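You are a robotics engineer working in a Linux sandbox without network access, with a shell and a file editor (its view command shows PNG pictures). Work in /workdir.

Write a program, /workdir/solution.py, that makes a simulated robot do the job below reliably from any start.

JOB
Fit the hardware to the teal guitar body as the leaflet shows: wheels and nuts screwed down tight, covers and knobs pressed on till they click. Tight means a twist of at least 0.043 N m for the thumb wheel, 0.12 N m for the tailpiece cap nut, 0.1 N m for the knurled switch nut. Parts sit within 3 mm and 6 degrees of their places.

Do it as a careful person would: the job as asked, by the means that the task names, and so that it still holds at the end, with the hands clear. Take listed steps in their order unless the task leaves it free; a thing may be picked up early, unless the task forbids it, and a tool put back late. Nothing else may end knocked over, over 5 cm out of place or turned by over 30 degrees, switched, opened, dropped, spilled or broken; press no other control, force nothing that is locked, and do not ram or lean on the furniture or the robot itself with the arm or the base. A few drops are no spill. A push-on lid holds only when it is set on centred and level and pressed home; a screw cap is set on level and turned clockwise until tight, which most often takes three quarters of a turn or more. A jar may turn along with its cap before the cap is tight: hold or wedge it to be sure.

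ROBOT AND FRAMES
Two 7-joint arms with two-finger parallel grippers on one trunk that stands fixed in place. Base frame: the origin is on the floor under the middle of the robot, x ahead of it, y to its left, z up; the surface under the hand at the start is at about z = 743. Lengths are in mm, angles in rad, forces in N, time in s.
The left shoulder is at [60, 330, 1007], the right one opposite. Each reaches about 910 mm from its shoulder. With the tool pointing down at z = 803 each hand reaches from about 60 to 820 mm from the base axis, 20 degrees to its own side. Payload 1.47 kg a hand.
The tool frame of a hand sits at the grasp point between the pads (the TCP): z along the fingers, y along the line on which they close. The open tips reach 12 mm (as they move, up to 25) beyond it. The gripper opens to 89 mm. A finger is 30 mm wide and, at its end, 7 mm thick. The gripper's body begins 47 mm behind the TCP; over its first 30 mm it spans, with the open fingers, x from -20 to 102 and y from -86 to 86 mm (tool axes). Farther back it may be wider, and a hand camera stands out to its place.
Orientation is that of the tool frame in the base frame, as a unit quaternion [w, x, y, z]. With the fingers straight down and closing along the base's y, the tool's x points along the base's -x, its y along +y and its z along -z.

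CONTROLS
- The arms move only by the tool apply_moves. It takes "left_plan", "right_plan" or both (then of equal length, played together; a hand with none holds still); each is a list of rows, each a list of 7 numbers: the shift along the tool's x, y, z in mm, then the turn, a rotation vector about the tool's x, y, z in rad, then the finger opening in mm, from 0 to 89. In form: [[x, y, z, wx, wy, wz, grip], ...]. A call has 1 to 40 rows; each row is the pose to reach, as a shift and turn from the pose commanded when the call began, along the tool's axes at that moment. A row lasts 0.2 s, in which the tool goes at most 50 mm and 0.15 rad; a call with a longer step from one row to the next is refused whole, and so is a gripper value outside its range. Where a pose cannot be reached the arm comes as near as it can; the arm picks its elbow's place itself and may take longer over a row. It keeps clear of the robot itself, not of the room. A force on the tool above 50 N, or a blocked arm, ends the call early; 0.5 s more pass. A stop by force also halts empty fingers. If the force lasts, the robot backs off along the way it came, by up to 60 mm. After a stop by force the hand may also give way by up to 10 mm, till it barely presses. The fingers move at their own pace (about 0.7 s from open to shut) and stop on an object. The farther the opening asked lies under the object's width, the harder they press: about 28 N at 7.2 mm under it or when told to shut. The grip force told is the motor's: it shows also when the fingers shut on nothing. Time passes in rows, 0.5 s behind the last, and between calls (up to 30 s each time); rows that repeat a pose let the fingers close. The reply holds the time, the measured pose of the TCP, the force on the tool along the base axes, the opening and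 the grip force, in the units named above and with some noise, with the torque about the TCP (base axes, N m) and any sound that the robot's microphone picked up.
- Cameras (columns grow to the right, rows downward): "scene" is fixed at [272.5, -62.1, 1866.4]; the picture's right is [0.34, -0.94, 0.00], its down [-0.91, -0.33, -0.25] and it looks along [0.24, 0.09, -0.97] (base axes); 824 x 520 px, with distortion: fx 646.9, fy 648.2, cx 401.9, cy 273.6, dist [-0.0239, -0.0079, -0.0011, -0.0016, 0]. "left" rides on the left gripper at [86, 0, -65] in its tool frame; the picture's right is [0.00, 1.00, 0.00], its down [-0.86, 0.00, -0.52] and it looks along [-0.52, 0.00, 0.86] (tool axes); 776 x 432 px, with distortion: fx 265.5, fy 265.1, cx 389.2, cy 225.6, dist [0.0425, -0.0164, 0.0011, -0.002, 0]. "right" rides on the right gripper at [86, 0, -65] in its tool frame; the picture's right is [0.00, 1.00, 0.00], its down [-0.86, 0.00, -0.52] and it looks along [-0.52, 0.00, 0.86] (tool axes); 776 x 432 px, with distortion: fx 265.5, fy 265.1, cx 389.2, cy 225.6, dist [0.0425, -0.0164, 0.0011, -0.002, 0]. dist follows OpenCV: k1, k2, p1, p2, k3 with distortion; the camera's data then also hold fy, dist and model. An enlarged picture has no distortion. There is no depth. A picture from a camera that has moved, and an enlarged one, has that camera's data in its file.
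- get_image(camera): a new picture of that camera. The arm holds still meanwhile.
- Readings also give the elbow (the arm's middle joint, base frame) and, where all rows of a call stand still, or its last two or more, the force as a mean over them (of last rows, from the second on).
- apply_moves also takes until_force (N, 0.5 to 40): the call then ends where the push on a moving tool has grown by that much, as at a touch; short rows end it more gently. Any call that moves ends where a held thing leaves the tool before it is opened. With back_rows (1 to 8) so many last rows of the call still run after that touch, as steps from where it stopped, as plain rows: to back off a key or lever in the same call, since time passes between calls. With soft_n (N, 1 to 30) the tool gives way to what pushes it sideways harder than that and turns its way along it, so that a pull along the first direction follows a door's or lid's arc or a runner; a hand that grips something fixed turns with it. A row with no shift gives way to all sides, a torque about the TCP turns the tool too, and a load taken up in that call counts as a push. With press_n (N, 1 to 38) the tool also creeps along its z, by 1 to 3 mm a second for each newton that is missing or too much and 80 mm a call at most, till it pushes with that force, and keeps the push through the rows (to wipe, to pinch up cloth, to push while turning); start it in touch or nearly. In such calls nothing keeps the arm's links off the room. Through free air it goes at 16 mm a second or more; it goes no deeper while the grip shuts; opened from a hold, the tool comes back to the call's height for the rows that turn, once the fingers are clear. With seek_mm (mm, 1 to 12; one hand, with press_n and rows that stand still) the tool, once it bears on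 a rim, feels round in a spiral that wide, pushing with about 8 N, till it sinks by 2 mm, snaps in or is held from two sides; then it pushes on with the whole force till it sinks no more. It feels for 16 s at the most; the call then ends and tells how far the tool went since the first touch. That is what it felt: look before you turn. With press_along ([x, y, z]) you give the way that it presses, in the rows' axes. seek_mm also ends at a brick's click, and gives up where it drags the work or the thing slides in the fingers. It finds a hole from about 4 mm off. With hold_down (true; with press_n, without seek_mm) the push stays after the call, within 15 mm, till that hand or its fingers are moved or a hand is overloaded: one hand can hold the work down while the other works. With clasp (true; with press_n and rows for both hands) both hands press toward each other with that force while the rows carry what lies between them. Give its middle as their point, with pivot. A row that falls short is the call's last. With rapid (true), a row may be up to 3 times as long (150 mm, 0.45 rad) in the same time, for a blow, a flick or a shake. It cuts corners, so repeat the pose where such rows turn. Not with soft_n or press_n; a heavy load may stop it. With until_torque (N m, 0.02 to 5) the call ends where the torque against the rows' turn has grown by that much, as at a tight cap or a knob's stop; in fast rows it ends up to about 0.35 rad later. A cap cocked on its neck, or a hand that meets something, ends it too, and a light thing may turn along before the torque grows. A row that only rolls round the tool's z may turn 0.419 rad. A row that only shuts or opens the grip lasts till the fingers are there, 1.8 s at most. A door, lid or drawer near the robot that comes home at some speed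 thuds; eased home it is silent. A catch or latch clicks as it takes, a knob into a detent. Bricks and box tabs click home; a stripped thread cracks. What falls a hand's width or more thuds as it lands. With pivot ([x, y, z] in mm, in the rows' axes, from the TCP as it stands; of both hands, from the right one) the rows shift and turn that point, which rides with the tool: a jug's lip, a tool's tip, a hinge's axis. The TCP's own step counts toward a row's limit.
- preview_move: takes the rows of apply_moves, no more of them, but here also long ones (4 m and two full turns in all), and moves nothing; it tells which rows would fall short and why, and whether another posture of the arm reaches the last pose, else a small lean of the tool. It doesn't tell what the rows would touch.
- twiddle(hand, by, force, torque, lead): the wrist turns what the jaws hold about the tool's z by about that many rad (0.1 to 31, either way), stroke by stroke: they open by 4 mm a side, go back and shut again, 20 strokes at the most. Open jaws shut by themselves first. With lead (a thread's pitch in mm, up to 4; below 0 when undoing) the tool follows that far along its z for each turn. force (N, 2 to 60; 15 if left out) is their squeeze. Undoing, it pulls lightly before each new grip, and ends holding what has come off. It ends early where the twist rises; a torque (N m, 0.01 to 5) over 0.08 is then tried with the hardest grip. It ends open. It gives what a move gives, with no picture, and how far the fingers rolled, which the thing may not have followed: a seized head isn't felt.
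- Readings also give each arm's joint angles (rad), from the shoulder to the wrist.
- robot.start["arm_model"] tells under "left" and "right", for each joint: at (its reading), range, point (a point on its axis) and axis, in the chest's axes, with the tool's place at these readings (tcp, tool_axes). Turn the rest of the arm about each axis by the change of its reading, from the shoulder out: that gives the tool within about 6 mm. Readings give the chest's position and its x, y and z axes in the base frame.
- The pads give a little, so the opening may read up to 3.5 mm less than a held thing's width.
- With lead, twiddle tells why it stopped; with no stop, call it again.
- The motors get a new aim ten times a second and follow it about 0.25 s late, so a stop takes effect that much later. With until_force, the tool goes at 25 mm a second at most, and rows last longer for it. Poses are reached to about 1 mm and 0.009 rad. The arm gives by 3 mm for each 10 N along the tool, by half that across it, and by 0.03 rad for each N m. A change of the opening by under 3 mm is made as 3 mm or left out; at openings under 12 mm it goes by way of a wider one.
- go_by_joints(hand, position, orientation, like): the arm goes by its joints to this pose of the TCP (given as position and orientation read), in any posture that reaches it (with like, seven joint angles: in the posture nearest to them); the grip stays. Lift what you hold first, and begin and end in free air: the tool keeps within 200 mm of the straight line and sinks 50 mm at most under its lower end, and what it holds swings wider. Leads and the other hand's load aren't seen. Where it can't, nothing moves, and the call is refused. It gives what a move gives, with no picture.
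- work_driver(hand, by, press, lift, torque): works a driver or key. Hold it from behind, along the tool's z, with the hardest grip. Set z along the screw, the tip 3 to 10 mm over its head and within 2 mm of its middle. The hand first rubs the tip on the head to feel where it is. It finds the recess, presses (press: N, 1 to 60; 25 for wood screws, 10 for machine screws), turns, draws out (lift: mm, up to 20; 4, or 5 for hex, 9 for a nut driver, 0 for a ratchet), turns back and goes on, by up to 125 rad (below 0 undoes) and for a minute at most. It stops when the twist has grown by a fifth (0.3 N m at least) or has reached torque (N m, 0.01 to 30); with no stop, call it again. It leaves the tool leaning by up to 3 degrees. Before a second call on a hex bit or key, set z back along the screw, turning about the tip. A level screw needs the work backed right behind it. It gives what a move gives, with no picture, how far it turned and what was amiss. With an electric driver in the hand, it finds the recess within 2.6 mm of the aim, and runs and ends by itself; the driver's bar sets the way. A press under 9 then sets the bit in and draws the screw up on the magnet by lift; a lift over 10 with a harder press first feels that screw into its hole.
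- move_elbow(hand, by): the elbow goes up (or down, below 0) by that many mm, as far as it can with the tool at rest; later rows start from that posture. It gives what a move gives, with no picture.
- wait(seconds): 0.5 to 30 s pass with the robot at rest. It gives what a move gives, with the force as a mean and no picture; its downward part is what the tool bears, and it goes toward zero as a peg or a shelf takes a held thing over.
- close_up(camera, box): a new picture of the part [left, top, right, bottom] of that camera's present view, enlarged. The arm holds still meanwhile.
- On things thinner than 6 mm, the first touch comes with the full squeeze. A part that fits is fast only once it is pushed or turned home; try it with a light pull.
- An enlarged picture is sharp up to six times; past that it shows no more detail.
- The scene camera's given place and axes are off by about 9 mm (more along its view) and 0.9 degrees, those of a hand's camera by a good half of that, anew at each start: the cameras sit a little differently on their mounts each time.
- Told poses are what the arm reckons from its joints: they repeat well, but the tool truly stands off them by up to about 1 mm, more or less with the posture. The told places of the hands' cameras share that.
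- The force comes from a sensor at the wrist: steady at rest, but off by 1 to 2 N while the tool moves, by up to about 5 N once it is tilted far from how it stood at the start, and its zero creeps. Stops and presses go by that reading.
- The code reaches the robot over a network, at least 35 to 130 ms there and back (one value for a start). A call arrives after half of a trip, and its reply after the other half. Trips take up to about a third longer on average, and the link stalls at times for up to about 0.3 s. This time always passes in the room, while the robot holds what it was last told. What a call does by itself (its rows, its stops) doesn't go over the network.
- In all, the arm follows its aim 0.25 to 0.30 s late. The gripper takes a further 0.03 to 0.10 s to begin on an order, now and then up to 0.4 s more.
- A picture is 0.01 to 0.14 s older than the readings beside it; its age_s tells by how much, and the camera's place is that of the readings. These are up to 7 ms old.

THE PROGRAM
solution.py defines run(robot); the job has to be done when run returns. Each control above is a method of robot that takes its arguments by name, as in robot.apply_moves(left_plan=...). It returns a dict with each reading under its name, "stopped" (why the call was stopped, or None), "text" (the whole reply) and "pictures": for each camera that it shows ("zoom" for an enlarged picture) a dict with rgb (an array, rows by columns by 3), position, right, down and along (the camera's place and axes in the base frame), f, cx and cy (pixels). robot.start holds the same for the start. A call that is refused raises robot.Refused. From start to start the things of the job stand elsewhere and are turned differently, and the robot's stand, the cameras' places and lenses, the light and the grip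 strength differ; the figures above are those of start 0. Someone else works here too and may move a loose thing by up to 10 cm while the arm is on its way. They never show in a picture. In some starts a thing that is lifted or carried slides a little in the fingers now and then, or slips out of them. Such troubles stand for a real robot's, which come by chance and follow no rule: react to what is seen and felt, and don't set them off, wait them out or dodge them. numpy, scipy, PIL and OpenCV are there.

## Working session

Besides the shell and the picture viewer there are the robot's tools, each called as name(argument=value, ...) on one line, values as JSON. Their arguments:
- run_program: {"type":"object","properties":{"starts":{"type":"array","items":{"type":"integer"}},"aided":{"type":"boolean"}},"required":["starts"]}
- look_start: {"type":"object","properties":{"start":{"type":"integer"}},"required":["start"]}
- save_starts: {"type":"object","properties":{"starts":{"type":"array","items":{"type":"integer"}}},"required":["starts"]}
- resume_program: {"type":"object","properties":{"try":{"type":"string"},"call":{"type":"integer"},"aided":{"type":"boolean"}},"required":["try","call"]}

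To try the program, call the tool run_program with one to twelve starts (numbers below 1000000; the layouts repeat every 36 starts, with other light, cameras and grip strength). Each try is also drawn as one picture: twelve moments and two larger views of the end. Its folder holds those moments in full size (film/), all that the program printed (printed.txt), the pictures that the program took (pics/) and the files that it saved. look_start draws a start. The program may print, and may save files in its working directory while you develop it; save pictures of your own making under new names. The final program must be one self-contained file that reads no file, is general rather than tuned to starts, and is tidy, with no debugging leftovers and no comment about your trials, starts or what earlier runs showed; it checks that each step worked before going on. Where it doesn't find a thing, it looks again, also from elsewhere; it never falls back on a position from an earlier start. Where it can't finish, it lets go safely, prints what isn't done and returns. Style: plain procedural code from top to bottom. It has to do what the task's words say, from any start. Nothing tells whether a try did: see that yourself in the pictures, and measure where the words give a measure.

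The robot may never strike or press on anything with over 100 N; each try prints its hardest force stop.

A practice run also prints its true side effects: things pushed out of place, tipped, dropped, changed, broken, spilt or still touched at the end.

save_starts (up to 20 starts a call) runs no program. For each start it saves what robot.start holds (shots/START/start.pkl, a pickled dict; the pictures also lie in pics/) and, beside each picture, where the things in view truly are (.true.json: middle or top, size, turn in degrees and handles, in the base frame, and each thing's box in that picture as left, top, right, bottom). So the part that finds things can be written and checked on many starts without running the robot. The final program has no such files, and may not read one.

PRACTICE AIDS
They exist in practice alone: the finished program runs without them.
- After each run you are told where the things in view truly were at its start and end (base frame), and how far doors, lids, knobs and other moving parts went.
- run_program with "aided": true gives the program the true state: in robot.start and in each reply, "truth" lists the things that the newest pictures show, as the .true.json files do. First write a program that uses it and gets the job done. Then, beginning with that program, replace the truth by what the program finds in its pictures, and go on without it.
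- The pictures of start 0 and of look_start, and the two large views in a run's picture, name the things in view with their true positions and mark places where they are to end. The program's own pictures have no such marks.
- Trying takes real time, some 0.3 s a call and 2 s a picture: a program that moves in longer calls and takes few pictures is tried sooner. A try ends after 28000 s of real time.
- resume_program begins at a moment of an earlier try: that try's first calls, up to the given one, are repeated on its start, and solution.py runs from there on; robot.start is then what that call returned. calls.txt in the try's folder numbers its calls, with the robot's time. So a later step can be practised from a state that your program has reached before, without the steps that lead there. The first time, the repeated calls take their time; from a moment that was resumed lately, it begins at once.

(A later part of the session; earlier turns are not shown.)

```bash
cd /workdir; cat p7.py p9.py; cat log.py
```

```text
# ---------------------------------------------------------------- checking and making fast

def hand_over(step, z, opening):
    """Bring a hand upright over the seat, its finger tips z above the body. Tells which hand.

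    Screwing swings the elbow about, so it falls to the right hand, which is far from the wall.
    """
    for hand in ("right", "left") if step.thread else sorted(HANDS, key=lambda one: S.tool[one][2, 3]):
        place = apply(S.body, (*step.at, z + tip_reach(opening)))
        goals = [pointing_down(place, yaw_of(S.body) + turn) for turn in turns_of(step.kind)]
        goals = [T for T in goals if strain(hand, shifted(T, -z * UP), z) is not None]
        goals.sort(key=lambda T: strain(hand, T, 0) + 3 * abs(wrap(yaw_of(T) - yaw_of(S.tool[hand]))))
        if goals:
            use(hand)
            try:
                travel(hand, goals[:8], opening=opening)
            except NoWay:
                continue
            return hand
    raise Setback(f"no hand gets over the seat of the {step.kind}")


def inspect(step):
    """Look at a seat. Tells the hand, and the part's pose on the body if the part is on that seat."""
    size = PARTS[step.kind]
    for attempt in range(2):
        hand = hand_over(step, max(step.entry, step.taken + size.height) + 15, min(size.width + 30, 89))
        if see_body(hand) or attempt:
            break
        follow_body(hand)
    seat_pose = S.body @ frame((*step.at, step.home))
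    view = look(hand, np.r_[corners_of(step.kind, seat_pose, 8), corners_of(step.kind, shifted(seat_pose, 10 * UP), 8)])
    view.blockers += carried(body_shape(), S.body).solids
    found = []
    for rise in np.arange(0, min(step.entry, step.taken + 6) - step.home + 0.1, 1.5):
        spin = 1e-4 if is_round(step.kind) else 0.02
        T = fit([view], size.shape, seat_pose @ frame(rise * UP), (0.15, 0.15, 2, 0.03, 0.03, spin), (1.2, 1, 0.8, 0.6, 0.5, 0.4))
        found.append((agreement(view, size.shape, T)[0], T))
    share, T = max(found, key=lambda one: one[0])
    S.last_share = share
    return hand, inv(S.body) @ T if share > (0.4 if step.kind in FAINT else 0.61) else None


def is_home(step, T):
    return T is not None and abs(T[2, 3] - step.home) < 2.2 and tilt_of(T) < 0.1


def upright_at(step, z, heading):
    """The tool pose upright over the seat, with the TCP z above the body."""
    return pointing_down(apply(S.body, (*step.at, z)), heading)


def screw(hand, step, T):
    """Turn the part that sits on its thread at T till it is tight. Tells whether the twist rose as asked."""
    grip, thread, z = GRIPS[step.kind], step.thread, T[2, 3]
    opening, heading, above_top = round(grip.width + 8, 1), yaw_of(S.aimed[hand]), PARTS[step.kind].height + 2

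    def grip_at(z):
        return upright_at(step, max(z + grip.low, thread.floor) + tip_reach(grip.width), heading)

    S.opening[hand] = opening
    settle_on(hand, shifted(grip_at(z), above_top * UP))
    if lower(hand, above_top) and S.tool[hand][2, 3] > grip_at(z)[2, 3] + 1.5:
        raise Setback(f"a finger met something beside the {step.kind}")
    for _ in range(thread.turns + 2):
        reply = call("twiddle", hand=hand, by=2 * np.pi, force=15, torque=thread.torque, lead=thread.lead)
        S.aimed[hand], gripped = S.tool[hand], abs(width(hand) - opening - 1) < 3.5
        tight = gripped and "rose to the torque" in reply["text"]
        if tight or reply["stopped"] or not gripped:
            break
        z = max(step.home, z - thread.lead)
        settle_on(hand, grip_at(z), within=1.0)
    rise(hand, 35)
    return tight


def push_home(hand, step, T):
    """Press on the part that sits on its seat at T with the tips of the shut fingers."""
    S.opening[hand] = 12
    top = T[2, 3] + PARTS[step.kind].height + tip_reach(12)
    settle_on(hand, upright_at(step, top + 5, yaw_of(S.aimed[hand])))
    if lower(hand, 10):
        press(hand, (15, 25, 34))
    rise(hand, 35)


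# ---------------------------------------------------------------- the job

def begin(robot):
    start = robot.start
    S.robot, S.readings, S.arm_model = robot, start, start["arm_model"]
    S.chest = frame(start["chest position"], turn_of(np.transpose(start["chest axes"])))
    S.tool = {hand: tool_in(start, hand) for hand in HANDS}
    S.aimed = dict(S.tool)
    S.opening = {hand: 89 for hand in HANDS}
    S.held = {hand: None for hand in HANDS}
    S.in_hand = {}
    S.lens = {hand: view_of(start["pictures"][hand]) for hand in HANDS}
    S.mount = {hand: inv(S.tool[hand]) @ S.lens[hand].told for hand in HANDS}
    S.body = S.mat = S.board = S.leaflet = None
    S.body_by = {}  # the arms reckon places a little differently
    S.clearest = {}
    S.wall, S.wall_seen = SHOULDER["left"][1] + 150, False
    S.loose, S.fitted = [], []
    S.missing = None  # the kind of the part that last went missing; it may have fallen over
    S.lost_at, S.searched_in_vain = (550, 200), False
    S.clicks = 0


def first_view(hand):
    start = S.robot.start
    return hand_view(hand, start["pictures"][hand], tool_in(start, hand), start[hand + "_grip_width"])


def get_bearings():
    """Find the body, calibrate both hand cameras on it, and find the parts and what stands around."""
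    S.body = body_in(first_view("right"))
    for hand in ("right", "left"):
        for attempt in range(3):
            try:
                if S.body is None or attempt:
                    use(hand)
                    S.body = find_body(hand)
                calibrate(hand)
                break
            except Setback as why:
                print(why)
        else:
            raise Stuck(f"the {hand} camera cannot be calibrated on the guitar body")
        note_surroundings(first_view(hand))
        search([(x, y, 1010) for x, y in VIEWPOINTS[hand]], lambda: False)
    search(MORE_VIEWPOINTS, all_found)


def holder():
    return next((hand for hand in HANDS if S.held[hand] is not None), None)


def draw_back():
    """After a setback: note a part that has left the fingers, and lift the working hand clear."""
    hand = min(HANDS, key=lambda one: S.tool[one][2, 3])
    if S.held[hand] is not None:
        pause(hand)
        try:
            check_hold(hand)
        except Setback as why:
            print(why)
    room = headroom(widened(obstacle_map(), 10), S.tool[hand], carried_points(hand, S.opening[hand]))
    if room < 10:
        rise(hand, min(10 - room, 50), step=5)
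    if is_twisted(hand, 1.2):
        swing_elbow(hand, 0)


def take_upright(step):
    """Take a part for this step; one that has fallen over is stood up first. Tells with which hand."""
    for _ in range(6):
        hand = holder() or take(find(step.kind), step)
        if is_upright(S.held[hand].kind):
            return hand
        lay_aside(hand)
    raise Setback(f"the {step.kind} does not stay upright")


def fit_part(step):
    """Do one step of the leaflet; after a setback, look how things stand and go on from there."""
    S.clicks, clumsy, maybe_seated = 0, 0, False
    for attempt in range(16):
        try:
            if attempt:
                draw_back()
            if clumsy >= 2 and holder():
                lay_aside(holder())
                clumsy = 0
            hand, T = inspect(step) if maybe_seated and not holder() else (None, None)
            if T is None:
                hand = take_upright(step)
                S.clicks, maybe_seated = 0, True
                seat(hand, step)
                hand, T = inspect(step)
            if T is None:
                raise Setback(f"the {step.kind} is not on its seat")
            if step.thread:
                if not screw(hand, step, T):
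                    raise Setback(f"the {step.kind} is not tight yet")
                hand, T = inspect(step)
            elif step.clicks and not (S.clicks and is_home(step, T)):
                push_home(hand, step, T)
                hand, T = inspect(step)
            if not is_home(step, T):
                if T is not None and not step.thread:  # it is to be taken off and set on anew
                    S.loose.append(new_part(step.kind, S.body @ T, 1))
                    maybe_seated = False
                raise Setback(f"the {step.kind} is not home")
            S.fitted.append(new_part(step.kind, None, 1, level((*step.at, step.home), np.pi * round(yaw_of(T) / np.pi))))
            return
        except Setback as why:
            print(why)
            clumsy += holder() is not None
    raise Stuck(f"the {step.kind} could not be fitted")


def clear_away():
    """Lay down what is held, and take both hands away from the work."""
    for action in (draw_back, lambda: holder() and lay_aside(holder()), lambda: park("right"), lambda: park("left")):
        try:
            action()
        except Setback as why:
            print(why)


def run(robot):
    begin(robot)
    try:
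        get_bearings()
        for step in STEPS:
            fit_part(step)
        print("All the hardware is fitted.")
    except Stuck as why:
        print(f"Stopped: {why}. Not fitted: {', '.join(step.kind for step in STEPS[len(S.fitted):])}.")
    clear_away()


import pickle as _pk, time as _tm, inspect as _ins, sys as _sys
LOG=[]; _N=[0]; _TR=[None]; _F=open('trace.txt','w')
def fmt(T): return f"{np.round(T[:3,3],2).tolist()} {np.round(turn_of(T),3).tolist()}"
_print=print
def note(*a): _print(*a,file=_F,flush=True)
def _where():
    f=_sys._getframe(2); out=[]
    while f and len(out)<4:
        if f.f_code.co_name not in('run','_run','_w','fit_part','resume','go','play','move','<module>','_run_code','_run_module_as_main'): out.append(f.f_code.co_name)
        f=f.f_back
    return '<'.join(out)
_call=call
def call(control,**a):
    try: r=_call(control,**a)
    except Exception as e: note('REFUSED',control,e); raise
    _N[0]+=1; w=_where()
    if r.get('truth') is not None: _TR[0]=r['truth']
    for k,p in (r.get('pictures') or {}).items():
        if control=='close_up' and 'survey' in w and not (KEEP_ALL or S.missing): continue
        p=dict(p); p['rgb']=cv2.imencode('.png',p['rgb'])[1]; p['hand']=a.get('camera'); p['tag']=w; p['n']=_N[0]; p['mount']=S.mount[a['camera']].copy() if a.get('camera') in S.mount else None
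        p['r']={k:v for k,v in S.readings.items() if k not in('pictures','text','arm_model','truth')}; p['truth']=r.get('truth'); p['S']=_pk.dumps(_state()); LOG.append(p)
    h=a.get('hand') or a.get('camera') or ('left' if 'left_plan' in a else 'right')
    if control in('get_image','close_up'):
        if not (control=='close_up' and 'survey' in w): note(_N[0],control,h,w)
    else:
        extra=' | '.join(l for l in r['text'].split('\n') if not l.startswith(('left','right','chest','time','hardest','stops so')))
        note(_N[0],r['time'],control[:7],h[0],w,r[h+'_position'],'F',r[h+'_wrist_force'],'M',r[h+'_wrist_torque'],'w',r[h+'_grip_width'],'hd',round(yaw_of(S.tool[h]),2),'j3/7',r[h+'_joint angles'][2],r[h+'_joint angles'][6],'gap',round(wall_gap(*arm_at('left',joint_angles('left'))[:2])),extra.replace('the force on the tool changed by as much as was asked; the commanded pose now lies on the row\'s line, as far along as the tool got','TOUCH'))
    return r
KEEP_ALL=False
def _state():
    d={k:v for k,v in S.__dict__.items() if k not in('robot','readings','lens')}
    d['lens']={h:Bag(f=v.f,centre=v.centre,size=v.size) for h,v in S.lens.items()}
    d['readings']={k:v for k,v in S.readings.items() if k not in('pictures','text','arm_model','truth')}
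    return d
def checkpoint(tag):
    note('CHECKPOINT',tag,_N[0]); _pk.dump(_state(),open(f'state_{_N[0]}.pkl','wb'))
def restore(robot,path,n):
    S.__dict__.update(_pk.load(open(f'/workdir/{path}/state_{n}.pkl','rb'))); S.robot=robot; _N[0]=n; S.__dict__.setdefault('missing',None); S.__dict__.setdefault('searched_in_vain',False); S.__dict__.setdefault('clearest',{})
def dump(): _pk.dump(LOG,open('log.pkl','wb'))
def _trace(name,after):
    f=globals()[name]
    def _w(*a,**k):
        r=f(*a,**k); note('   >',name,after(r,*a,**k)); return r
    globals()[name]=_w
_trace('see_again',lambda r,h,p,rad:f'{p.kind} change {r:.2f} clear {p.clearness:.2f} {fmt(p.pose)}')
_trace('see_body',lambda r,h:f'{r} {S.body_share:.2f} {fmt(S.body)}')
_trace('aim',lambda r,h,st:f'share {S.last_share:.2f} hand {fmt(S.in_hand[h]@FINGERS_DOWN)} body {fmt(S.body)} part-on-body {fmt(inv(S.body)@S.tool[h]@S.in_hand[h])}')
_trace('ease_down',lambda r,h,st:f'{r} {fmt(inv(S.body)@S.tool[h]@S.in_hand[h])}')
_trace('catch_thread',lambda r,h:f'{r}')
_trace('approach',lambda r,p,st:f'{p.kind} {r[0]} cost {r[1].cost:.0f} pitch {r[1].pitch} opening {r[1].opening} {fmt(p.pose)}')
_trace('inspect',lambda r,st:f'{st.kind} share {S.last_share:.2f} {None if r[1] is None else fmt(r[1])} TRUTH '+str([(t['name'][-6:],t['centre'],t.get('yaw'),t.get('tilt'),t.get('foot_top_z')) for t in (_TR[0] or []) if st.kind.split()[-1] in t['name'] and norm(np.array(t['centre'][:2])-apply(S.body,(*st.at,0))[:2])<20]))
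_run=run
def print(*a): _print(round(S.readings['time']),_N[0],*a); note('PRINT',*a)
_fit_part=fit_part
def fit_part(step):
    checkpoint(f'{len(S.fitted)} {step.kind}'); _fit_part(step); dump()
def resume(robot,path,n,last=16):
    restore(robot,path,n)
    try:
        for step in STEPS[len(S.fitted):last]: fit_part(step)
    except Stuck as why: print('STUCK',why)
    clear_away()
def run(robot):
    try: (go if 'go' in globals() else _run)(robot)
    except Exception as e:
        import traceback; note(traceback.format_exc()); _print('CRASH',repr(e)[:150],[(f.name,f.lineno) for f in traceback.extract_tb(e.__traceback__)][-4:])
    finally: dump()
```

run_program(starts=[36,37,38,39,40,41,42,43,44,45,46,47], aided=true)

```text
start 36: the program ran to its end; ended at 1527 s after 683 calls; force stops 0; side effects: none; picture: runs/036_start36/film.png
truly, at the start (base frame, mm): saddle bridge middle [675.0, 356.0, 746.0], turned -106.0 degrees; tailpiece middle [629.0, 266.0, 746.0], turned -143.0 degrees; switch ring middle [543.0, 283.0, 756.0], turned -97.0 degrees; soapbar pickup middle [354.0, -321.0, 751.0], turned -94.0 degrees; soapbar pickup middle [491.0, -335.0, 751.0], turned -102.0 degrees; knurled switch nut middle [537.0, 233.0, 756.0], turned -97.0 degrees; soapbar cover middle [556.0, 380.0, 747.0], turned -77.0 degrees; thumb wheel middle [697.0, 200.0, 743.0], turned 56.0 degrees; tailpiece cap nut middle [391.0, 240.0, 747.0], turned 170.0 degrees; soapbar cover middle [678.0, -356.0, 747.0], turned -79.0 degrees; thumb wheel middle [297.0, -65.0, 743.0], turned -63.0 degrees; tailpiece cap nut middle [759.0, 183.0, 747.0], turned 177.0 degrees; gold knob middle [434.0, 370.0, 747.0], turned 65.0 degrees; black knob middle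 [383.0, 291.0, 747.0], turned -74.0 degrees; gold knob middle [333.0, 271.0, 747.0], turned -149.0 degrees; black knob middle [322.0, 335.0, 747.0], turned 23.0 degrees
truly, at the end (base frame, mm): saddle bridge middle [490.0, -18.0, 799.0], turned -90.0 degrees; tailpiece middle [490.0, 34.0, 794.0], turned -90.0 degrees; switch ring middle [572.0, -164.0, 786.0], turned -140.0 degrees; soapbar pickup middle [490.0, -160.0, 786.0], turned -90.0 degrees; soapbar pickup middle [490.0, -71.0, 786.0], turned -90.0 degrees; knurled switch nut middle [572.0, -164.0, 790.0], turned -115.0 degrees; soapbar cover middle [490.0, -71.0, 793.0], turned -90.0 degrees; thumb wheel middle [527.0, -17.0, 789.0], turned 27.0 degrees; tailpiece cap nut middle [531.0, 35.0, 800.0], turned 142.0 degrees; soapbar cover middle [490.0, -160.0, 793.0], turned -90.0 degrees; thumb wheel middle [453.0, -17.0, 789.0], turned -19.0 degrees; tailpiece cap nut middle [449.0, 35.0, 800.0], turned 44.0 degrees; gold knob middle [383.0, 78.0, 794.0], turned 17.0 degrees; black knob middle [372.0, 29.0, 794.0], turned -88.0 degrees; gold knob middle [385.0, -20.0, 794.0], turned -164.0 degrees; black knob middle [418.0, 116.0, 794.0], turned -13.0 degrees
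1522 682 All the hardware is fitted.

start 37: the program ran to its end; ended at 1502 s after 680 calls; force stops 0; side effects: none; picture: runs/036_start37/film.png
truly, at the start (base frame, mm): saddle bridge middle [382.0, 366.0, 746.0], turned 10.0 degrees; tailpiece middle [577.0, 226.0, 746.0], turned -5.0 degrees; switch ring middle [512.0, 256.0, 756.0], turned -82.0 degrees; soapbar pickup middle [332.0, -380.0, 751.0], turned 37.0 degrees; soapbar pickup middle [586.0, -388.0, 751.0], turned 154.0 degrees; knurled switch nut middle [519.0, 207.0, 756.0], turned -82.0 degrees; soapbar cover middle [692.0, 272.0, 747.0], turned -101.0 degrees; thumb wheel middle [353.0, 276.0, 743.0], turned -175.0 degrees; tailpiece cap nut middle [503.0, 317.0, 747.0], turned -177.0 degrees; soapbar cover middle [719.0, -367.0, 747.0], turned -172.0 degrees; thumb wheel middle [485.0, 178.0, 751.0], turned -24.0 degrees; tailpiece cap nut middle [297.0, -111.0, 747.0], turned -57.0 degrees; gold knob middle [585.0, 330.0, 747.0], turned 155.0 degrees; black knob middle [683.0, 63.0, 747.0], turned -157.0 degrees; gold knob middle [326.0, 197.0, 747.0], turned -152.0 degrees; black knob middle [300.0, 250.0, 747.0], turned 11.0 degrees
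truly, at the end (base frame, mm): saddle bridge middle [490.0, -68.0, 799.0], turned 90.0 degrees; tailpiece middle [491.0, -15.0, 794.0], turned -90.0 degrees; switch ring middle [572.0, -214.0, 786.0], turned -111.0 degrees; soapbar pickup middle [490.0, -210.0, 786.0], turned 90.0 degrees; soapbar pickup middle [490.0, -121.0, 786.0], turned 90.0 degrees; knurled switch nut middle [572.0, -214.0, 790.0], turned -119.0 degrees; soapbar cover middle [490.0, -121.0, 793.0], turned -90.0 degrees; thumb wheel middle [453.0, -67.0, 789.0], turned 156.0 degrees; tailpiece cap nut middle [531.0, -15.0, 800.0], turned 139.0 degrees; soapbar cover middle [490.0, -210.0, 793.0], turned -90.0 degrees; thumb wheel middle [527.0, -67.0, 789.0], turned -81.0 degrees; tailpiece cap nut middle [449.0, -15.0, 800.0], turned -69.0 degrees; gold knob middle [383.0, 28.0, 794.0], turned 106.0 degrees; black knob middle [418.0, 66.0, 794.0], turned 133.0 degrees; gold knob middle [385.0, -70.0, 794.0], turned -166.0 degrees; black knob middle [372.0, -21.0, 794.0], turned -8.0 degrees
1498 679 All the hardware is fitted.

start 38: the program ran to its end; ended at 1505 s after 665 calls; force stops 0; side effects: none; picture: runs/036_start38/film.png
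truly, at the start (base frame, mm): saddle bridge middle [544.0, 213.0, 746.0], turned 1.0 degrees; tailpiece middle [671.0, 61.0, 746.0], turned 1.0 degrees; switch ring middle [458.0, 250.0, 756.0], turned -91.0 degrees; soapbar pickup middle [304.0, -396.0, 751.0], turned -82.0 degrees; soapbar pickup middle [425.0, -379.0, 751.0], turned -85.0 degrees; knurled switch nut middle [457.0, 200.0, 756.0], turned -91.0 degrees; soapbar cover middle [737.0, 158.0, 747.0], turned -15.0 degrees; thumb wheel middle [459.0, 150.0, 743.0], turned 143.0 degrees; tailpiece cap nut middle [305.0, 239.0, 747.0], turned -106.0 degrees; soapbar cover middle [610.0, -383.0, 747.0], turned -73.0 degrees; thumb wheel middle [304.0, 320.0, 743.0], turned -26.0 degrees; tailpiece cap nut middle [526.0, 369.0, 747.0], turned 137.0 degrees; gold knob middle [354.0, 309.0, 747.0], turned 84.0 degrees; black knob middle [556.0, 318.0, 747.0], turned -167.0 degrees; gold knob middle [265.0, 192.0, 747.0], turned 171.0 degrees; black knob middle [312.0, 199.0, 747.0], turned -9.0 degrees
truly, at the end (base frame, mm): saddle bridge middle [440.0, -67.0, 799.0], turned -90.0 degrees; tailpiece middle [441.0, -15.0, 794.0], turned 90.0 degrees; switch ring middle [521.0, -215.0, 786.0], turned -76.0 degrees; soapbar pickup middle [440.0, -120.0, 786.0], turned -90.0 degrees; soapbar pickup middle [440.0, -211.0, 786.0], turned -90.0 degrees; knurled switch nut middle [521.0, -215.0, 790.0], turned -151.0 degrees; soapbar cover middle [440.0, -211.0, 793.0], turned -90.0 degrees; thumb wheel middle [477.0, -67.0, 789.0], turned 98.0 degrees; tailpiece cap nut middle [481.0, -15.0, 800.0], turned -165.0 degrees; soapbar cover middle [440.0, -120.0, 793.0], turned -90.0 degrees; thumb wheel middle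 [403.0, -67.0, 789.0], turned -72.0 degrees; tailpiece cap nut middle [399.0, -15.0, 800.0], turned 31.0 degrees; gold knob middle [335.0, -70.0, 794.0], turned 58.0 degrees; black knob middle [368.0, 66.0, 794.0], turned 147.0 degrees; gold knob middle [333.0, 28.0, 794.0], turned -178.0 degrees; black knob middle [322.0, -21.0, 794.0], turned -24.0 degrees
1501 664 All the hardware is fitted.

start 39: the program ran to its end; ended at 1905 s after 973 calls; force stops 0; side effects: none; picture: runs/036_start39/film.png
truly, at the start (base frame, mm): saddle bridge middle [635.0, 209.0, 746.0], turned 9.0 degrees; tailpiece middle [656.0, 323.0, 746.0], turned -21.0 degrees; switch ring middle [577.0, 238.0, 756.0], turned -85.0 degrees; soapbar pickup middle [423.0, -389.0, 751.0], turned -81.0 degrees; soapbar pickup middle [542.0, -389.0, 751.0], turned -92.0 degrees; knurled switch nut middle [582.0, 188.0, 756.0], turned -85.0 degrees; soapbar cover middle [691.0, 209.0, 747.0], turned -12.0 degrees; thumb wheel middle [401.0, 191.0, 743.0], turned -116.0 degrees; tailpiece cap nut middle [351.0, 166.0, 747.0], turned -108.0 degrees; soapbar cover middle [767.0, -402.0, 747.0], turned -65.0 degrees; thumb wheel middle [448.0, 195.0, 743.0], turned 124.0 degrees; tailpiece cap nut middle [400.0, 242.0, 747.0], turned -99.0 degrees; gold knob middle [481.0, 306.0, 747.0], turned 147.0 degrees; black knob middle [355.0, 261.0, 747.0], turned 58.0 degrees; gold knob middle [541.0, 329.0, 747.0], turned -25.0 degrees; black knob middle [368.0, 321.0, 747.0], turned 141.0 degrees
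truly, at the end (base frame, mm): saddle bridge middle [540.0, -68.0, 799.0], turned 90.0 degrees; tailpiece middle [541.0, -16.0, 794.0], turned -90.0 degrees; switch ring middle [622.0, -215.0, 786.0], turned -114.0 degrees; soapbar pickup middle [540.0, -211.0, 786.0], turned -90.0 degrees; soapbar pickup middle [541.0, -121.0, 786.0], turned -90.0 degrees; knurled switch nut middle [622.0, -215.0, 790.0], turned -103.0 degrees; soapbar cover middle [540.0, -211.0, 793.0], turned -90.0 degrees; thumb wheel middle [577.0, -68.0, 789.0], turned -81.0 degrees; tailpiece cap nut middle [499.0, -16.0, 800.0], turned -154.0 degrees; soapbar cover middle [541.0, -121.0, 793.0], turned -90.0 degrees; thumb wheel middle [503.0, -68.0, 789.0], turned 109.0 degrees; tailpiece cap nut middle [581.0, -16.0, 800.0], turned 50.0 degrees; gold knob middle [435.0, -70.0, 794.0], turned 97.0 degrees; black knob middle [422.0, -21.0, 794.0], turned 42.0 degrees; gold knob middle [433.0, 28.0, 794.0], turned -15.0 degrees; black knob middle [468.0, 66.0, 794.0], turned 105.0 degrees
334 236 the thumb wheel is not where it was
590 367 the tailpiece did not come up
590 368 the tailpiece has slipped out of the fingers
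854 453 the cap nut did not come up
855 454 the cap nut has slipped out of the fingers
905 484 a finger met something beside the cap nut on its side
958 519 a finger met something beside the cap nut on its side
1526 692 the right hand was stopped on its way: stopped in row 5 (right hand): the held thing left the tool; the commanded pose is now the measured one
1528 693 the pickup has slipped out of the fingers
1729 841 the left hand was stopped on its way: stopped in row 12 (left hand): the held thing left the tool; the commanded pose is now the measured one
1730 842 the gold knob has slipped out of the fingers
1900 972 All the hardware is fitted.

start 40: the program ran to its end; ended at 1637 s after 799 calls; force stops 0; side effects: none; picture: runs/036_start40/film.png
truly, at the start (base frame, mm): saddle bridge middle [729.0, 242.0, 746.0], turned -158.0 degrees; tailpiece middle [446.0, 340.0, 746.0], turned 93.0 degrees; switch ring middle [571.0, 237.0, 756.0], turned -90.0 degrees; soapbar pickup middle [388.0, -395.0, 751.0], turned 126.0 degrees; soapbar pickup middle [543.0, -378.0, 751.0], turned -98.0 degrees; knurled switch nut middle [571.0, 187.0, 756.0], turned -90.0 degrees; soapbar cover middle [645.0, 373.0, 747.0], turned 1.0 degrees; thumb wheel middle [508.0, 143.0, 743.0], turned -97.0 degrees; tailpiece cap nut middle [439.0, 188.0, 747.0], turned -117.0 degrees; soapbar cover middle [673.0, -394.0, 747.0], turned -58.0 degrees; thumb wheel middle [677.0, 197.0, 743.0], turned -143.0 degrees; tailpiece cap nut middle [441.0, 381.0, 747.0], turned 47.0 degrees; gold knob middle [438.0, 291.0, 747.0], turned 130.0 degrees; black knob middle [347.0, -41.0, 747.0], turned 18.0 degrees; gold knob middle [393.0, 217.0, 747.0], turned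 144.0 degrees; black knob middle [373.0, 285.0, 747.0], turned -150.0 degrees
truly, at the end (base frame, mm): saddle bridge middle [540.0, -67.0, 799.0], turned -90.0 degrees; tailpiece middle [541.0, -15.0, 794.0], turned 90.0 degrees; switch ring middle [622.0, -214.0, 786.0], turned -120.0 degrees; soapbar pickup middle [540.0, -121.0, 786.0], turned 90.0 degrees; soapbar pickup middle [540.0, -210.0, 786.0], turned -90.0 degrees; knurled switch nut middle [622.0, -214.0, 790.0], turned -109.0 degrees; soapbar cover middle [540.0, -121.0, 793.0], turned 90.0 degrees; thumb wheel middle [503.0, -67.0, 789.0], turned -155.0 degrees; tailpiece cap nut middle [499.0, -15.0, 800.0], turned -163.0 degrees; soapbar cover middle [540.0, -210.0, 793.0], turned -90.0 degrees; thumb wheel middle [577.0, -67.0, 789.0], turned -172.0 degrees; tailpiece cap nut middle [581.0, -15.0, 800.0], turned -8.0 degrees; gold knob middle [433.0, 28.0, 794.0], turned 100.0 degrees; black knob middle [468.0, 66.0, 794.0], turned 18.0 degrees; gold knob middle [435.0, -70.0, 794.0], turned 107.0 degrees; black knob middle [422.0, -21.0, 794.0], turned -59.0 degrees
1203 476 the right hand was stopped on its way: stopped in row 20 (right hand): the held thing left the tool; the commanded pose is now the measured one
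1204 477 the pickup has slipped out of the fingers
1476 686 the right hand was stopped on its way: stopped in row 12 (right hand): the held thing left the tool; the commanded pose is now the measured one
1477 687 the black knob has slipped out of the fingers
1632 798 All the hardware is fitted.

start 41: the program ran to its end; ended at 1458 s after 766 calls; force stops 0; side effects: none; picture: runs/036_start41/film.png
truly, at the start (base frame, mm): saddle bridge middle [634.0, 266.0, 746.0], turned -27.0 degrees; tailpiece middle [521.0, 404.0, 746.0], turned -24.0 degrees; switch ring middle [561.0, 286.0, 756.0], turned -89.0 degrees; soapbar pickup middle [425.0, -328.0, 751.0], turned 76.0 degrees; soapbar pickup middle [531.0, -331.0, 751.0], turned -91.0 degrees; knurled switch nut middle [562.0, 236.0, 756.0], turned -89.0 degrees; soapbar cover middle [749.0, 257.0, 747.0], turned 132.0 degrees; thumb wheel middle [390.0, 226.0, 743.0], turned -127.0 degrees; tailpiece cap nut middle [677.0, 345.0, 747.0], turned -37.0 degrees; soapbar cover middle [642.0, -339.0, 747.0], turned -117.0 degrees; thumb wheel middle [379.0, 267.0, 743.0], turned 22.0 degrees; tailpiece cap nut middle [772.0, 178.0, 747.0], turned 39.0 degrees; gold knob middle [429.0, 285.0, 747.0], turned 22.0 degrees; black knob middle [446.0, 360.0, 747.0], turned 63.0 degrees; gold knob middle [374.0, 345.0, 747.0], turned -156.0 degrees; black knob middle [652.0, 411.0, 747.0], turned -122.0 degrees
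truly, at the end (base frame, mm): saddle bridge middle [540.0, -18.0, 799.0], turned -90.0 degrees; tailpiece middle [540.0, 34.0, 794.0], turned -90.0 degrees; switch ring middle [598.0, 92.0, 786.0], turned -158.0 degrees; soapbar pickup middle [425.0, -328.0, 751.0], turned 76.0 degrees; soapbar pickup middle [531.0, -331.0, 751.0], turned -91.0 degrees; knurled switch nut middle [562.0, 236.0, 756.0], turned -89.0 degrees; soapbar cover middle [749.0, 257.0, 747.0], turned 132.0 degrees; thumb wheel middle [577.0, -17.0, 789.0], turned -156.0 degrees; tailpiece cap nut middle [581.0, 35.0, 800.0], turned -80.0 degrees; soapbar cover middle [642.0, -339.0, 747.0], turned -117.0 degrees; thumb wheel middle [503.0, -17.0, 789.0], turned -21.0 degrees; tailpiece cap nut middle [499.0, 35.0, 800.0], turned -3.0 degrees; gold knob middle [429.0, 285.0, 747.0], turned 22.0 degrees; black knob middle [446.0, 360.0, 747.0], turned 63.0 degrees; gold knob middle [374.0, 345.0, 747.0], turned -156.0 degrees; black knob middle [652.0, 411.0, 747.0], turned -122.0 degrees
546 322 the left hand was stopped on its way: stopped in row 5 (left hand): the held thing left the tool; the commanded pose is now the measured one
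547 323 the tailpiece has slipped out of the fingers
805 411 the cap nut is not where it was
1173 546 the switch ring does not go on
1175 548 the left hand has no free way
1193 558 no hand can get at the switch ring
1237 584 the fingers shut to 24.7 mm, which is not the switch ring
1252 598 the fingers shut to 24.4 mm, which is not the switch ring
1267 612 the fingers shut to 24.4 mm, which is not the switch ring
1282 626 the fingers shut to 24.4 mm, which is not the switch ring
1298 640 the fingers shut to 25.5 mm, which is not the switch ring
1313 654 the fingers shut to 25.5 mm, which is not the switch ring
1322 661 the switch ring is not where it was
1369 688 the fingers shut to 25.5 mm, which is not the switch ring
1384 702 the fingers shut to 24.7 mm, which is not the switch ring
1401 718 the fingers shut to 24.7 mm, which is not the switch ring
1419 734 the fingers shut to 24.7 mm, which is not the switch ring
1434 748 the fingers shut to 24.4 mm, which is not the switch ring
1452 764 the fingers shut to 24.4 mm, which is not the switch ring
1452 764 Stopped: the switch ring could not be fitted. Not fitted: switch ring, switch nut, pickup, pickup, cover, cover, black knob, gold knob, black knob, gold knob.

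start 42: the program ran to its end; ended at 1520 s after 674 calls; force stops 0; side effects: none; picture: runs/036_start42/film.png
truly, at the start (base frame, mm): saddle bridge middle [594.0, 247.0, 746.0], turned 164.0 degrees; tailpiece middle [398.0, 377.0, 746.0], turned 105.0 degrees; switch ring middle [470.0, 232.0, 756.0], turned -94.0 degrees; soapbar pickup middle [287.0, -392.0, 751.0], turned -107.0 degrees; soapbar pickup middle [416.0, -379.0, 751.0], turned -5.0 degrees; knurled switch nut middle [466.0, 182.0, 756.0], turned -94.0 degrees; soapbar cover middle [728.0, 149.0, 747.0], turned 110.0 degrees; thumb wheel middle [534.0, 205.0, 743.0], turned 126.0 degrees; tailpiece cap nut middle [379.0, 196.0, 755.0], turned -132.0 degrees; soapbar cover middle [501.0, -390.0, 747.0], turned -115.0 degrees; thumb wheel middle [534.0, 304.0, 743.0], turned 13.0 degrees; tailpiece cap nut middle [528.0, 156.0, 747.0], turned -62.0 degrees; gold knob middle [273.0, 281.0, 747.0], turned -58.0 degrees; black knob middle [264.0, 183.0, 747.0], turned -103.0 degrees; gold knob middle [318.0, 164.0, 747.0], turned -90.0 degrees; black knob middle [615.0, 172.0, 747.0], turned -7.0 degrees
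truly, at the end (base frame, mm): saddle bridge middle [439.0, -68.0, 799.0], turned 90.0 degrees; tailpiece middle [440.0, -16.0, 794.0], turned 90.0 degrees; switch ring middle [520.0, -214.0, 786.0], turned -81.0 degrees; soapbar pickup middle [439.0, -211.0, 786.0], turned -90.0 degrees; soapbar pickup middle [439.0, -120.0, 786.0], turned 90.0 degrees; knurled switch nut middle [521.0, -215.0, 790.0], turned -133.0 degrees; soapbar cover middle [439.0, -211.0, 793.0], turned 90.0 degrees; thumb wheel middle [476.0, -67.0, 789.0], turned 111.0 degrees; tailpiece cap nut middle [480.0, -15.0, 800.0], turned -174.0 degrees; soapbar cover middle [439.0, -120.0, 793.0], turned -90.0 degrees; thumb wheel middle [402.0, -67.0, 789.0], turned -32.0 degrees; tailpiece cap nut middle [398.0, -15.0, 800.0], turned -119.0 degrees; gold knob middle [332.0, 28.0, 794.0], turned -118.0 degrees; black knob middle [367.0, 66.0, 794.0], turned -132.0 degrees; gold knob middle [334.0, -70.0, 794.0], turned -106.0 degrees; black knob middle [321.0, -21.0, 794.0], turned -44.0 degrees
1516 673 All the hardware is fitted.

start 43: the program ran to its end; ended at 1558 s after 682 calls; force stops 0; side effects: none; picture: runs/036_start43/film.png
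truly, at the start (base frame, mm): saddle bridge middle [591.0, 282.0, 746.0], turned -1.0 degrees; tailpiece middle [608.0, 378.0, 746.0], turned -88.0 degrees; switch ring middle [509.0, 286.0, 756.0], turned -85.0 degrees; soapbar pickup middle [373.0, -347.0, 751.0], turned -73.0 degrees; soapbar pickup middle [480.0, -346.0, 751.0], turned -85.0 degrees; knurled switch nut middle [513.0, 236.0, 756.0], turned -85.0 degrees; soapbar cover middle [758.0, 221.0, 747.0], turned 42.0 degrees; thumb wheel middle [313.0, 358.0, 743.0], turned -98.0 degrees; tailpiece cap nut middle [373.0, 363.0, 747.0], turned -71.0 degrees; soapbar cover middle [623.0, -336.0, 747.0], turned -83.0 degrees; thumb wheel middle [421.0, 292.0, 751.0], turned -51.0 degrees; tailpiece cap nut middle [346.0, 310.0, 747.0], turned 41.0 degrees; gold knob middle [426.0, 378.0, 747.0], turned 21.0 degrees; black knob middle [297.0, 64.0, 747.0], turned -147.0 degrees; gold knob middle [374.0, 223.0, 747.0], turned -74.0 degrees; black knob middle [323.0, 252.0, 747.0], turned 123.0 degrees
truly, at the end (base frame, mm): saddle bridge middle [490.0, -17.0, 799.0], turned -90.0 degrees; tailpiece middle [491.0, 34.0, 794.0], turned -90.0 degrees; switch ring middle [572.0, -164.0, 786.0], turned -127.0 degrees; soapbar pickup middle [490.0, -161.0, 786.0], turned -90.0 degrees; soapbar pickup middle [490.0, -69.0, 786.0], turned -90.0 degrees; knurled switch nut middle [572.0, -164.0, 790.0], turned -108.0 degrees; soapbar cover middle [490.0, -161.0, 793.0], turned -90.0 degrees; thumb wheel middle [453.0, -17.0, 789.0], turned -97.0 degrees; tailpiece cap nut middle [449.0, 35.0, 800.0], turned -128.0 degrees; soapbar cover middle [490.0, -69.0, 793.0], turned -90.0 degrees; thumb wheel middle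 [527.0, -17.0, 789.0], turned -5.0 degrees; tailpiece cap nut middle [531.0, 35.0, 800.0], turned 10.0 degrees; gold knob middle [383.0, 78.0, 794.0], turned -28.0 degrees; black knob middle [372.0, 29.0, 794.0], turned -103.0 degrees; gold knob middle [385.0, -20.0, 794.0], turned -88.0 degrees; black knob middle [418.0, 116.0, 794.0], turned 108.0 degrees
1218 447 the pickup did not come up
1219 448 the pickup has slipped out of the fingers
1273 483 the pickup is not where it was
1554 681 All the hardware is fitted.

start 44: the program ran to its end; ended at 1476 s after 671 calls; force stops 0; side effects: none; picture: runs/036_start44/film.png
truly, at the start (base frame, mm): saddle bridge middle [559.0, 375.0, 746.0], turned 103.0 degrees; tailpiece middle [756.0, 163.0, 746.0], turned 23.0 degrees; switch ring middle [520.0, 229.0, 756.0], turned -91.0 degrees; soapbar pickup middle [363.0, -413.0, 751.0], turned 100.0 degrees; soapbar pickup middle [498.0, -394.0, 751.0], turned 140.0 degrees; knurled switch nut middle [519.0, 179.0, 756.0], turned -91.0 degrees; soapbar cover middle [676.0, 204.0, 747.0], turned -173.0 degrees; thumb wheel middle [468.0, 224.0, 752.0], turned -12.0 degrees; tailpiece cap nut middle [373.0, 271.0, 747.0], turned 173.0 degrees; soapbar cover middle [676.0, -377.0, 747.0], turned 78.0 degrees; thumb wheel middle [331.0, 299.0, 743.0], turned 172.0 degrees; tailpiece cap nut middle [396.0, 372.0, 747.0], turned -66.0 degrees; gold knob middle [328.0, 185.0, 747.0], turned 86.0 degrees; black knob middle [377.0, 230.0, 747.0], turned 69.0 degrees; gold knob middle [458.0, 351.0, 747.0], turned 20.0 degrees; black knob middle [684.0, 298.0, 747.0], turned -58.0 degrees
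truly, at the end (base frame, mm): saddle bridge middle [489.0, -68.0, 799.0], turned 90.0 degrees; tailpiece middle [490.0, -16.0, 794.0], turned 90.0 degrees; switch ring middle [571.0, -214.0, 786.0], turned -103.0 degrees; soapbar pickup middle [490.0, -210.0, 786.0], turned 90.0 degrees; soapbar pickup middle [490.0, -121.0, 786.0], turned 90.0 degrees; knurled switch nut middle [571.0, -214.0, 790.0], turned -129.0 degrees; soapbar cover middle [490.0, -121.0, 793.0], turned 90.0 degrees; thumb wheel middle [526.0, -67.0, 789.0], turned -29.0 degrees; tailpiece cap nut middle [449.0, -15.0, 800.0], turned 129.0 degrees; soapbar cover middle [490.0, -210.0, 793.0], turned 90.0 degrees; thumb wheel middle [452.0, -67.0, 789.0], turned 146.0 degrees; tailpiece cap nut middle [531.0, -15.0, 800.0], turned -130.0 degrees; gold knob middle [383.0, 28.0, 794.0], turned 71.0 degrees; black knob middle [372.0, -21.0, 794.0], turned 58.0 degrees; gold knob middle [384.0, -70.0, 794.0], turned -44.0 degrees; black knob middle [418.0, 66.0, 794.0], turned -88.0 degrees
1471 670 All the hardware is fitted.

start 45: the program ran to its end; ended at 1518 s after 700 calls; force stops 0; side effects: none; picture: runs/036_start45/film.png
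truly, at the start (base frame, mm): saddle bridge middle [636.0, 358.0, 746.0], turned 180.0 degrees; tailpiece middle [694.0, 247.0, 746.0], turned 12.0 degrees; switch ring middle [521.0, 337.0, 756.0], turned -90.0 degrees; soapbar pickup middle [362.0, -293.0, 751.0], turned -99.0 degrees; soapbar pickup middle [476.0, -286.0, 751.0], turned -164.0 degrees; knurled switch nut middle [521.0, 287.0, 756.0], turned -90.0 degrees; soapbar cover middle [786.0, 390.0, 747.0], turned 41.0 degrees; thumb wheel middle [326.0, 272.0, 743.0], turned -66.0 degrees; tailpiece cap nut middle [551.0, 429.0, 747.0], turned 0.0 degrees; soapbar cover middle [651.0, -275.0, 747.0], turned -93.0 degrees; thumb wheel middle [699.0, 97.0, 743.0], turned 151.0 degrees; tailpiece cap nut middle [393.0, 308.0, 747.0], turned -127.0 degrees; gold knob middle [583.0, 383.0, 747.0], turned -54.0 degrees; black knob middle [424.0, 398.0, 747.0], turned -95.0 degrees; gold knob middle [376.0, 405.0, 747.0], turned -105.0 degrees; black knob middle [481.0, 435.0, 747.0], turned -162.0 degrees
truly, at the end (base frame, mm): saddle bridge middle [490.0, 33.0, 799.0], turned 90.0 degrees; tailpiece middle [490.0, 85.0, 794.0], turned -90.0 degrees; switch ring middle [572.0, -114.0, 786.0], turned -120.0 degrees; soapbar pickup middle [490.0, -21.0, 786.0], turned -90.0 degrees; soapbar pickup middle [490.0, -110.0, 786.0], turned -90.0 degrees; knurled switch nut middle [572.0, -114.0, 790.0], turned -140.0 degrees; soapbar cover middle [490.0, -21.0, 793.0], turned 90.0 degrees; thumb wheel middle [453.0, 33.0, 789.0], turned -80.0 degrees; tailpiece cap nut middle [531.0, 85.0, 800.0], turned -40.0 degrees; soapbar cover middle [490.0, -110.0, 793.0], turned -90.0 degrees; thumb wheel middle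 [527.0, 33.0, 789.0], turned 96.0 degrees; tailpiece cap nut middle [449.0, 85.0, 800.0], turned -172.0 degrees; gold knob middle [385.0, 30.0, 794.0], turned -92.0 degrees; black knob middle [372.0, 79.0, 794.0], turned -125.0 degrees; gold knob middle [383.0, 128.0, 794.0], turned -151.0 degrees; black knob middle [418.0, 166.0, 794.0], turned 167.0 degrees
1514 699 All the hardware is fitted.

start 46: the program ran to its end; ended at 1435 s after 656 calls; force stops 0; side effects: none; picture: runs/036_start46/film.png
truly, at the start (base frame, mm): saddle bridge middle [623.0, 263.0, 746.0], turned 1.0 degrees; tailpiece middle [668.0, 253.0, 746.0], turned 0.0 degrees; switch ring middle [521.0, 287.0, 756.0], turned -90.0 degrees; soapbar pickup middle [341.0, -347.0, 751.0], turned 180.0 degrees; soapbar pickup middle [455.0, -341.0, 751.0], turned -116.0 degrees; knurled switch nut middle [521.0, 237.0, 756.0], turned -90.0 degrees; soapbar cover middle [821.0, 198.0, 747.0], turned 87.0 degrees; thumb wheel middle [680.0, 14.0, 743.0], turned -47.0 degrees; tailpiece cap nut middle [388.0, 229.0, 747.0], turned -102.0 degrees; soapbar cover middle [572.0, -343.0, 747.0], turned -124.0 degrees; thumb wheel middle [732.0, 353.0, 743.0], turned -118.0 degrees; tailpiece cap nut middle [596.0, 359.0, 747.0], turned -108.0 degrees; gold knob middle [502.0, 402.0, 747.0], turned -105.0 degrees; black knob middle [336.0, 227.0, 747.0], turned -149.0 degrees; gold knob middle [481.0, 346.0, 747.0], turned 21.0 degrees; black knob middle [385.0, 394.0, 747.0], turned -55.0 degrees
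truly, at the end (base frame, mm): saddle bridge middle [490.0, -17.0, 799.0], turned -90.0 degrees; tailpiece middle [491.0, 34.0, 794.0], turned -90.0 degrees; switch ring middle [572.0, -165.0, 786.0], turned -123.0 degrees; soapbar pickup middle [490.0, -70.0, 786.0], turned -90.0 degrees; soapbar pickup middle [490.0, -161.0, 786.0], turned -90.0 degrees; knurled switch nut middle [572.0, -164.0, 790.0], turned -85.0 degrees; soapbar cover middle [490.0, -161.0, 793.0], turned 90.0 degrees; thumb wheel middle [527.0, -17.0, 789.0], turned -16.0 degrees; tailpiece cap nut middle [449.0, 35.0, 800.0], turned -119.0 degrees; soapbar cover middle [490.0, -70.0, 793.0], turned -90.0 degrees; thumb wheel middle [453.0, -17.0, 789.0], turned -171.0 degrees; tailpiece cap nut middle [531.0, 35.0, 800.0], turned -170.0 degrees; gold knob middle [383.0, 78.0, 794.0], turned -150.0 degrees; black knob middle [418.0, 116.0, 794.0], turned -163.0 degrees; gold knob middle [385.0, -20.0, 794.0], turned -10.0 degrees; black knob middle [372.0, 29.0, 794.0], turned -93.0 degrees
1430 655 All the hardware is fitted.

start 47: the program ran to its end; ended at 4413 s after 902 calls; force stops 0; side effects: none; picture: runs/036_start47/film.png
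truly, at the start (base frame, mm): saddle bridge middle [631.0, 236.0, 746.0], turned 169.0 degrees; tailpiece middle [556.0, 232.0, 746.0], turned 20.0 degrees; switch ring middle [459.0, 242.0, 756.0], turned -102.0 degrees; soapbar pickup middle [312.0, -381.0, 751.0], turned 79.0 degrees; soapbar pickup middle [418.0, -397.0, 751.0], turned -131.0 degrees; knurled switch nut middle [449.0, 193.0, 756.0], turned -102.0 degrees; soapbar cover middle [644.0, 125.0, 747.0], turned -173.0 degrees; thumb wheel middle [393.0, 353.0, 743.0], turned 16.0 degrees; tailpiece cap nut middle [434.0, 148.0, 747.0], turned 92.0 degrees; soapbar cover middle [726.0, -347.0, 747.0], turned 62.0 degrees; thumb wheel middle [244.0, -82.0, 743.0], turned 81.0 degrees; tailpiece cap nut middle [749.0, 194.0, 747.0], turned -8.0 degrees; gold knob middle [340.0, 352.0, 747.0], turned 69.0 degrees; black knob middle [244.0, 71.0, 747.0], turned 114.0 degrees; gold knob middle [569.0, 363.0, 747.0], turned 74.0 degrees; black knob middle [308.0, 252.0, 747.0], turned 133.0 degrees
truly, at the end (base frame, mm): saddle bridge middle [439.0, -67.0, 799.0], turned 90.0 degrees; tailpiece middle [440.0, -15.0, 794.0], turned -90.0 degrees; switch ring middle [521.0, -214.0, 786.0], turned -53.0 degrees; soapbar pickup middle [312.0, -381.0, 751.0], turned 79.0 degrees; soapbar pickup middle [418.0, -397.0, 751.0], turned -131.0 degrees; knurled switch nut middle [521.0, -214.0, 790.0], turned -98.0 degrees; soapbar cover middle [644.0, 125.0, 747.0], turned -173.0 degrees; thumb wheel middle [402.0, -67.0, 789.0], turned -44.0 degrees; tailpiece cap nut middle [480.0, -15.0, 800.0], turned 38.0 degrees; soapbar cover middle [726.0, -347.0, 747.0], turned 62.0 degrees; thumb wheel middle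 [476.0, -67.0, 789.0], turned 113.0 degrees; tailpiece cap nut middle [398.0, -15.0, 800.0], turned -2.0 degrees; gold knob middle [340.0, 352.0, 747.0], turned 69.0 degrees; black knob middle [244.0, 71.0, 747.0], turned 114.0 degrees; gold knob middle [569.0, 363.0, 747.0], turned 74.0 degrees; black knob middle [308.0, 252.0, 747.0], turned 133.0 degrees
598 306 the left hand was stopped on its way: stopped in row 7 (left hand): the held thing left the tool; the commanded pose is now the measured one
600 307 the cap nut has slipped out of the fingers
1148 472 the right hand was stopped on its way: stopped in row 4 (right hand): the held thing left the tool; the commanded pose is now the measured one
1149 473 the switch nut has slipped out of the fingers
1473 576 the switch nut is not tight yet
1682 599 the switch nut is not tight yet
1892 622 the switch nut is not tight yet
2102 645 the switch nut is not tight yet
2312 669 the switch nut is not tight yet
2522 692 the switch nut is not tight yet
2733 716 the switch nut is not tight yet
2943 739 the switch nut is not tight yet
3154 762 the switch nut is not tight yet
3362 785 the switch nut is not tight yet
3571 808 the switch nut is not tight yet
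3781 831 the switch nut is not tight yet
3989 854 the switch nut is not tight yet
4199 877 the switch nut is not tight yet
4409 900 the switch nut is not tight yet
4409 900 Stopped: the switch nut could not be fitted. Not fitted: switch nut, pickup, pickup, cover, cover, black knob, gold knob, black knob, gold knob.
```

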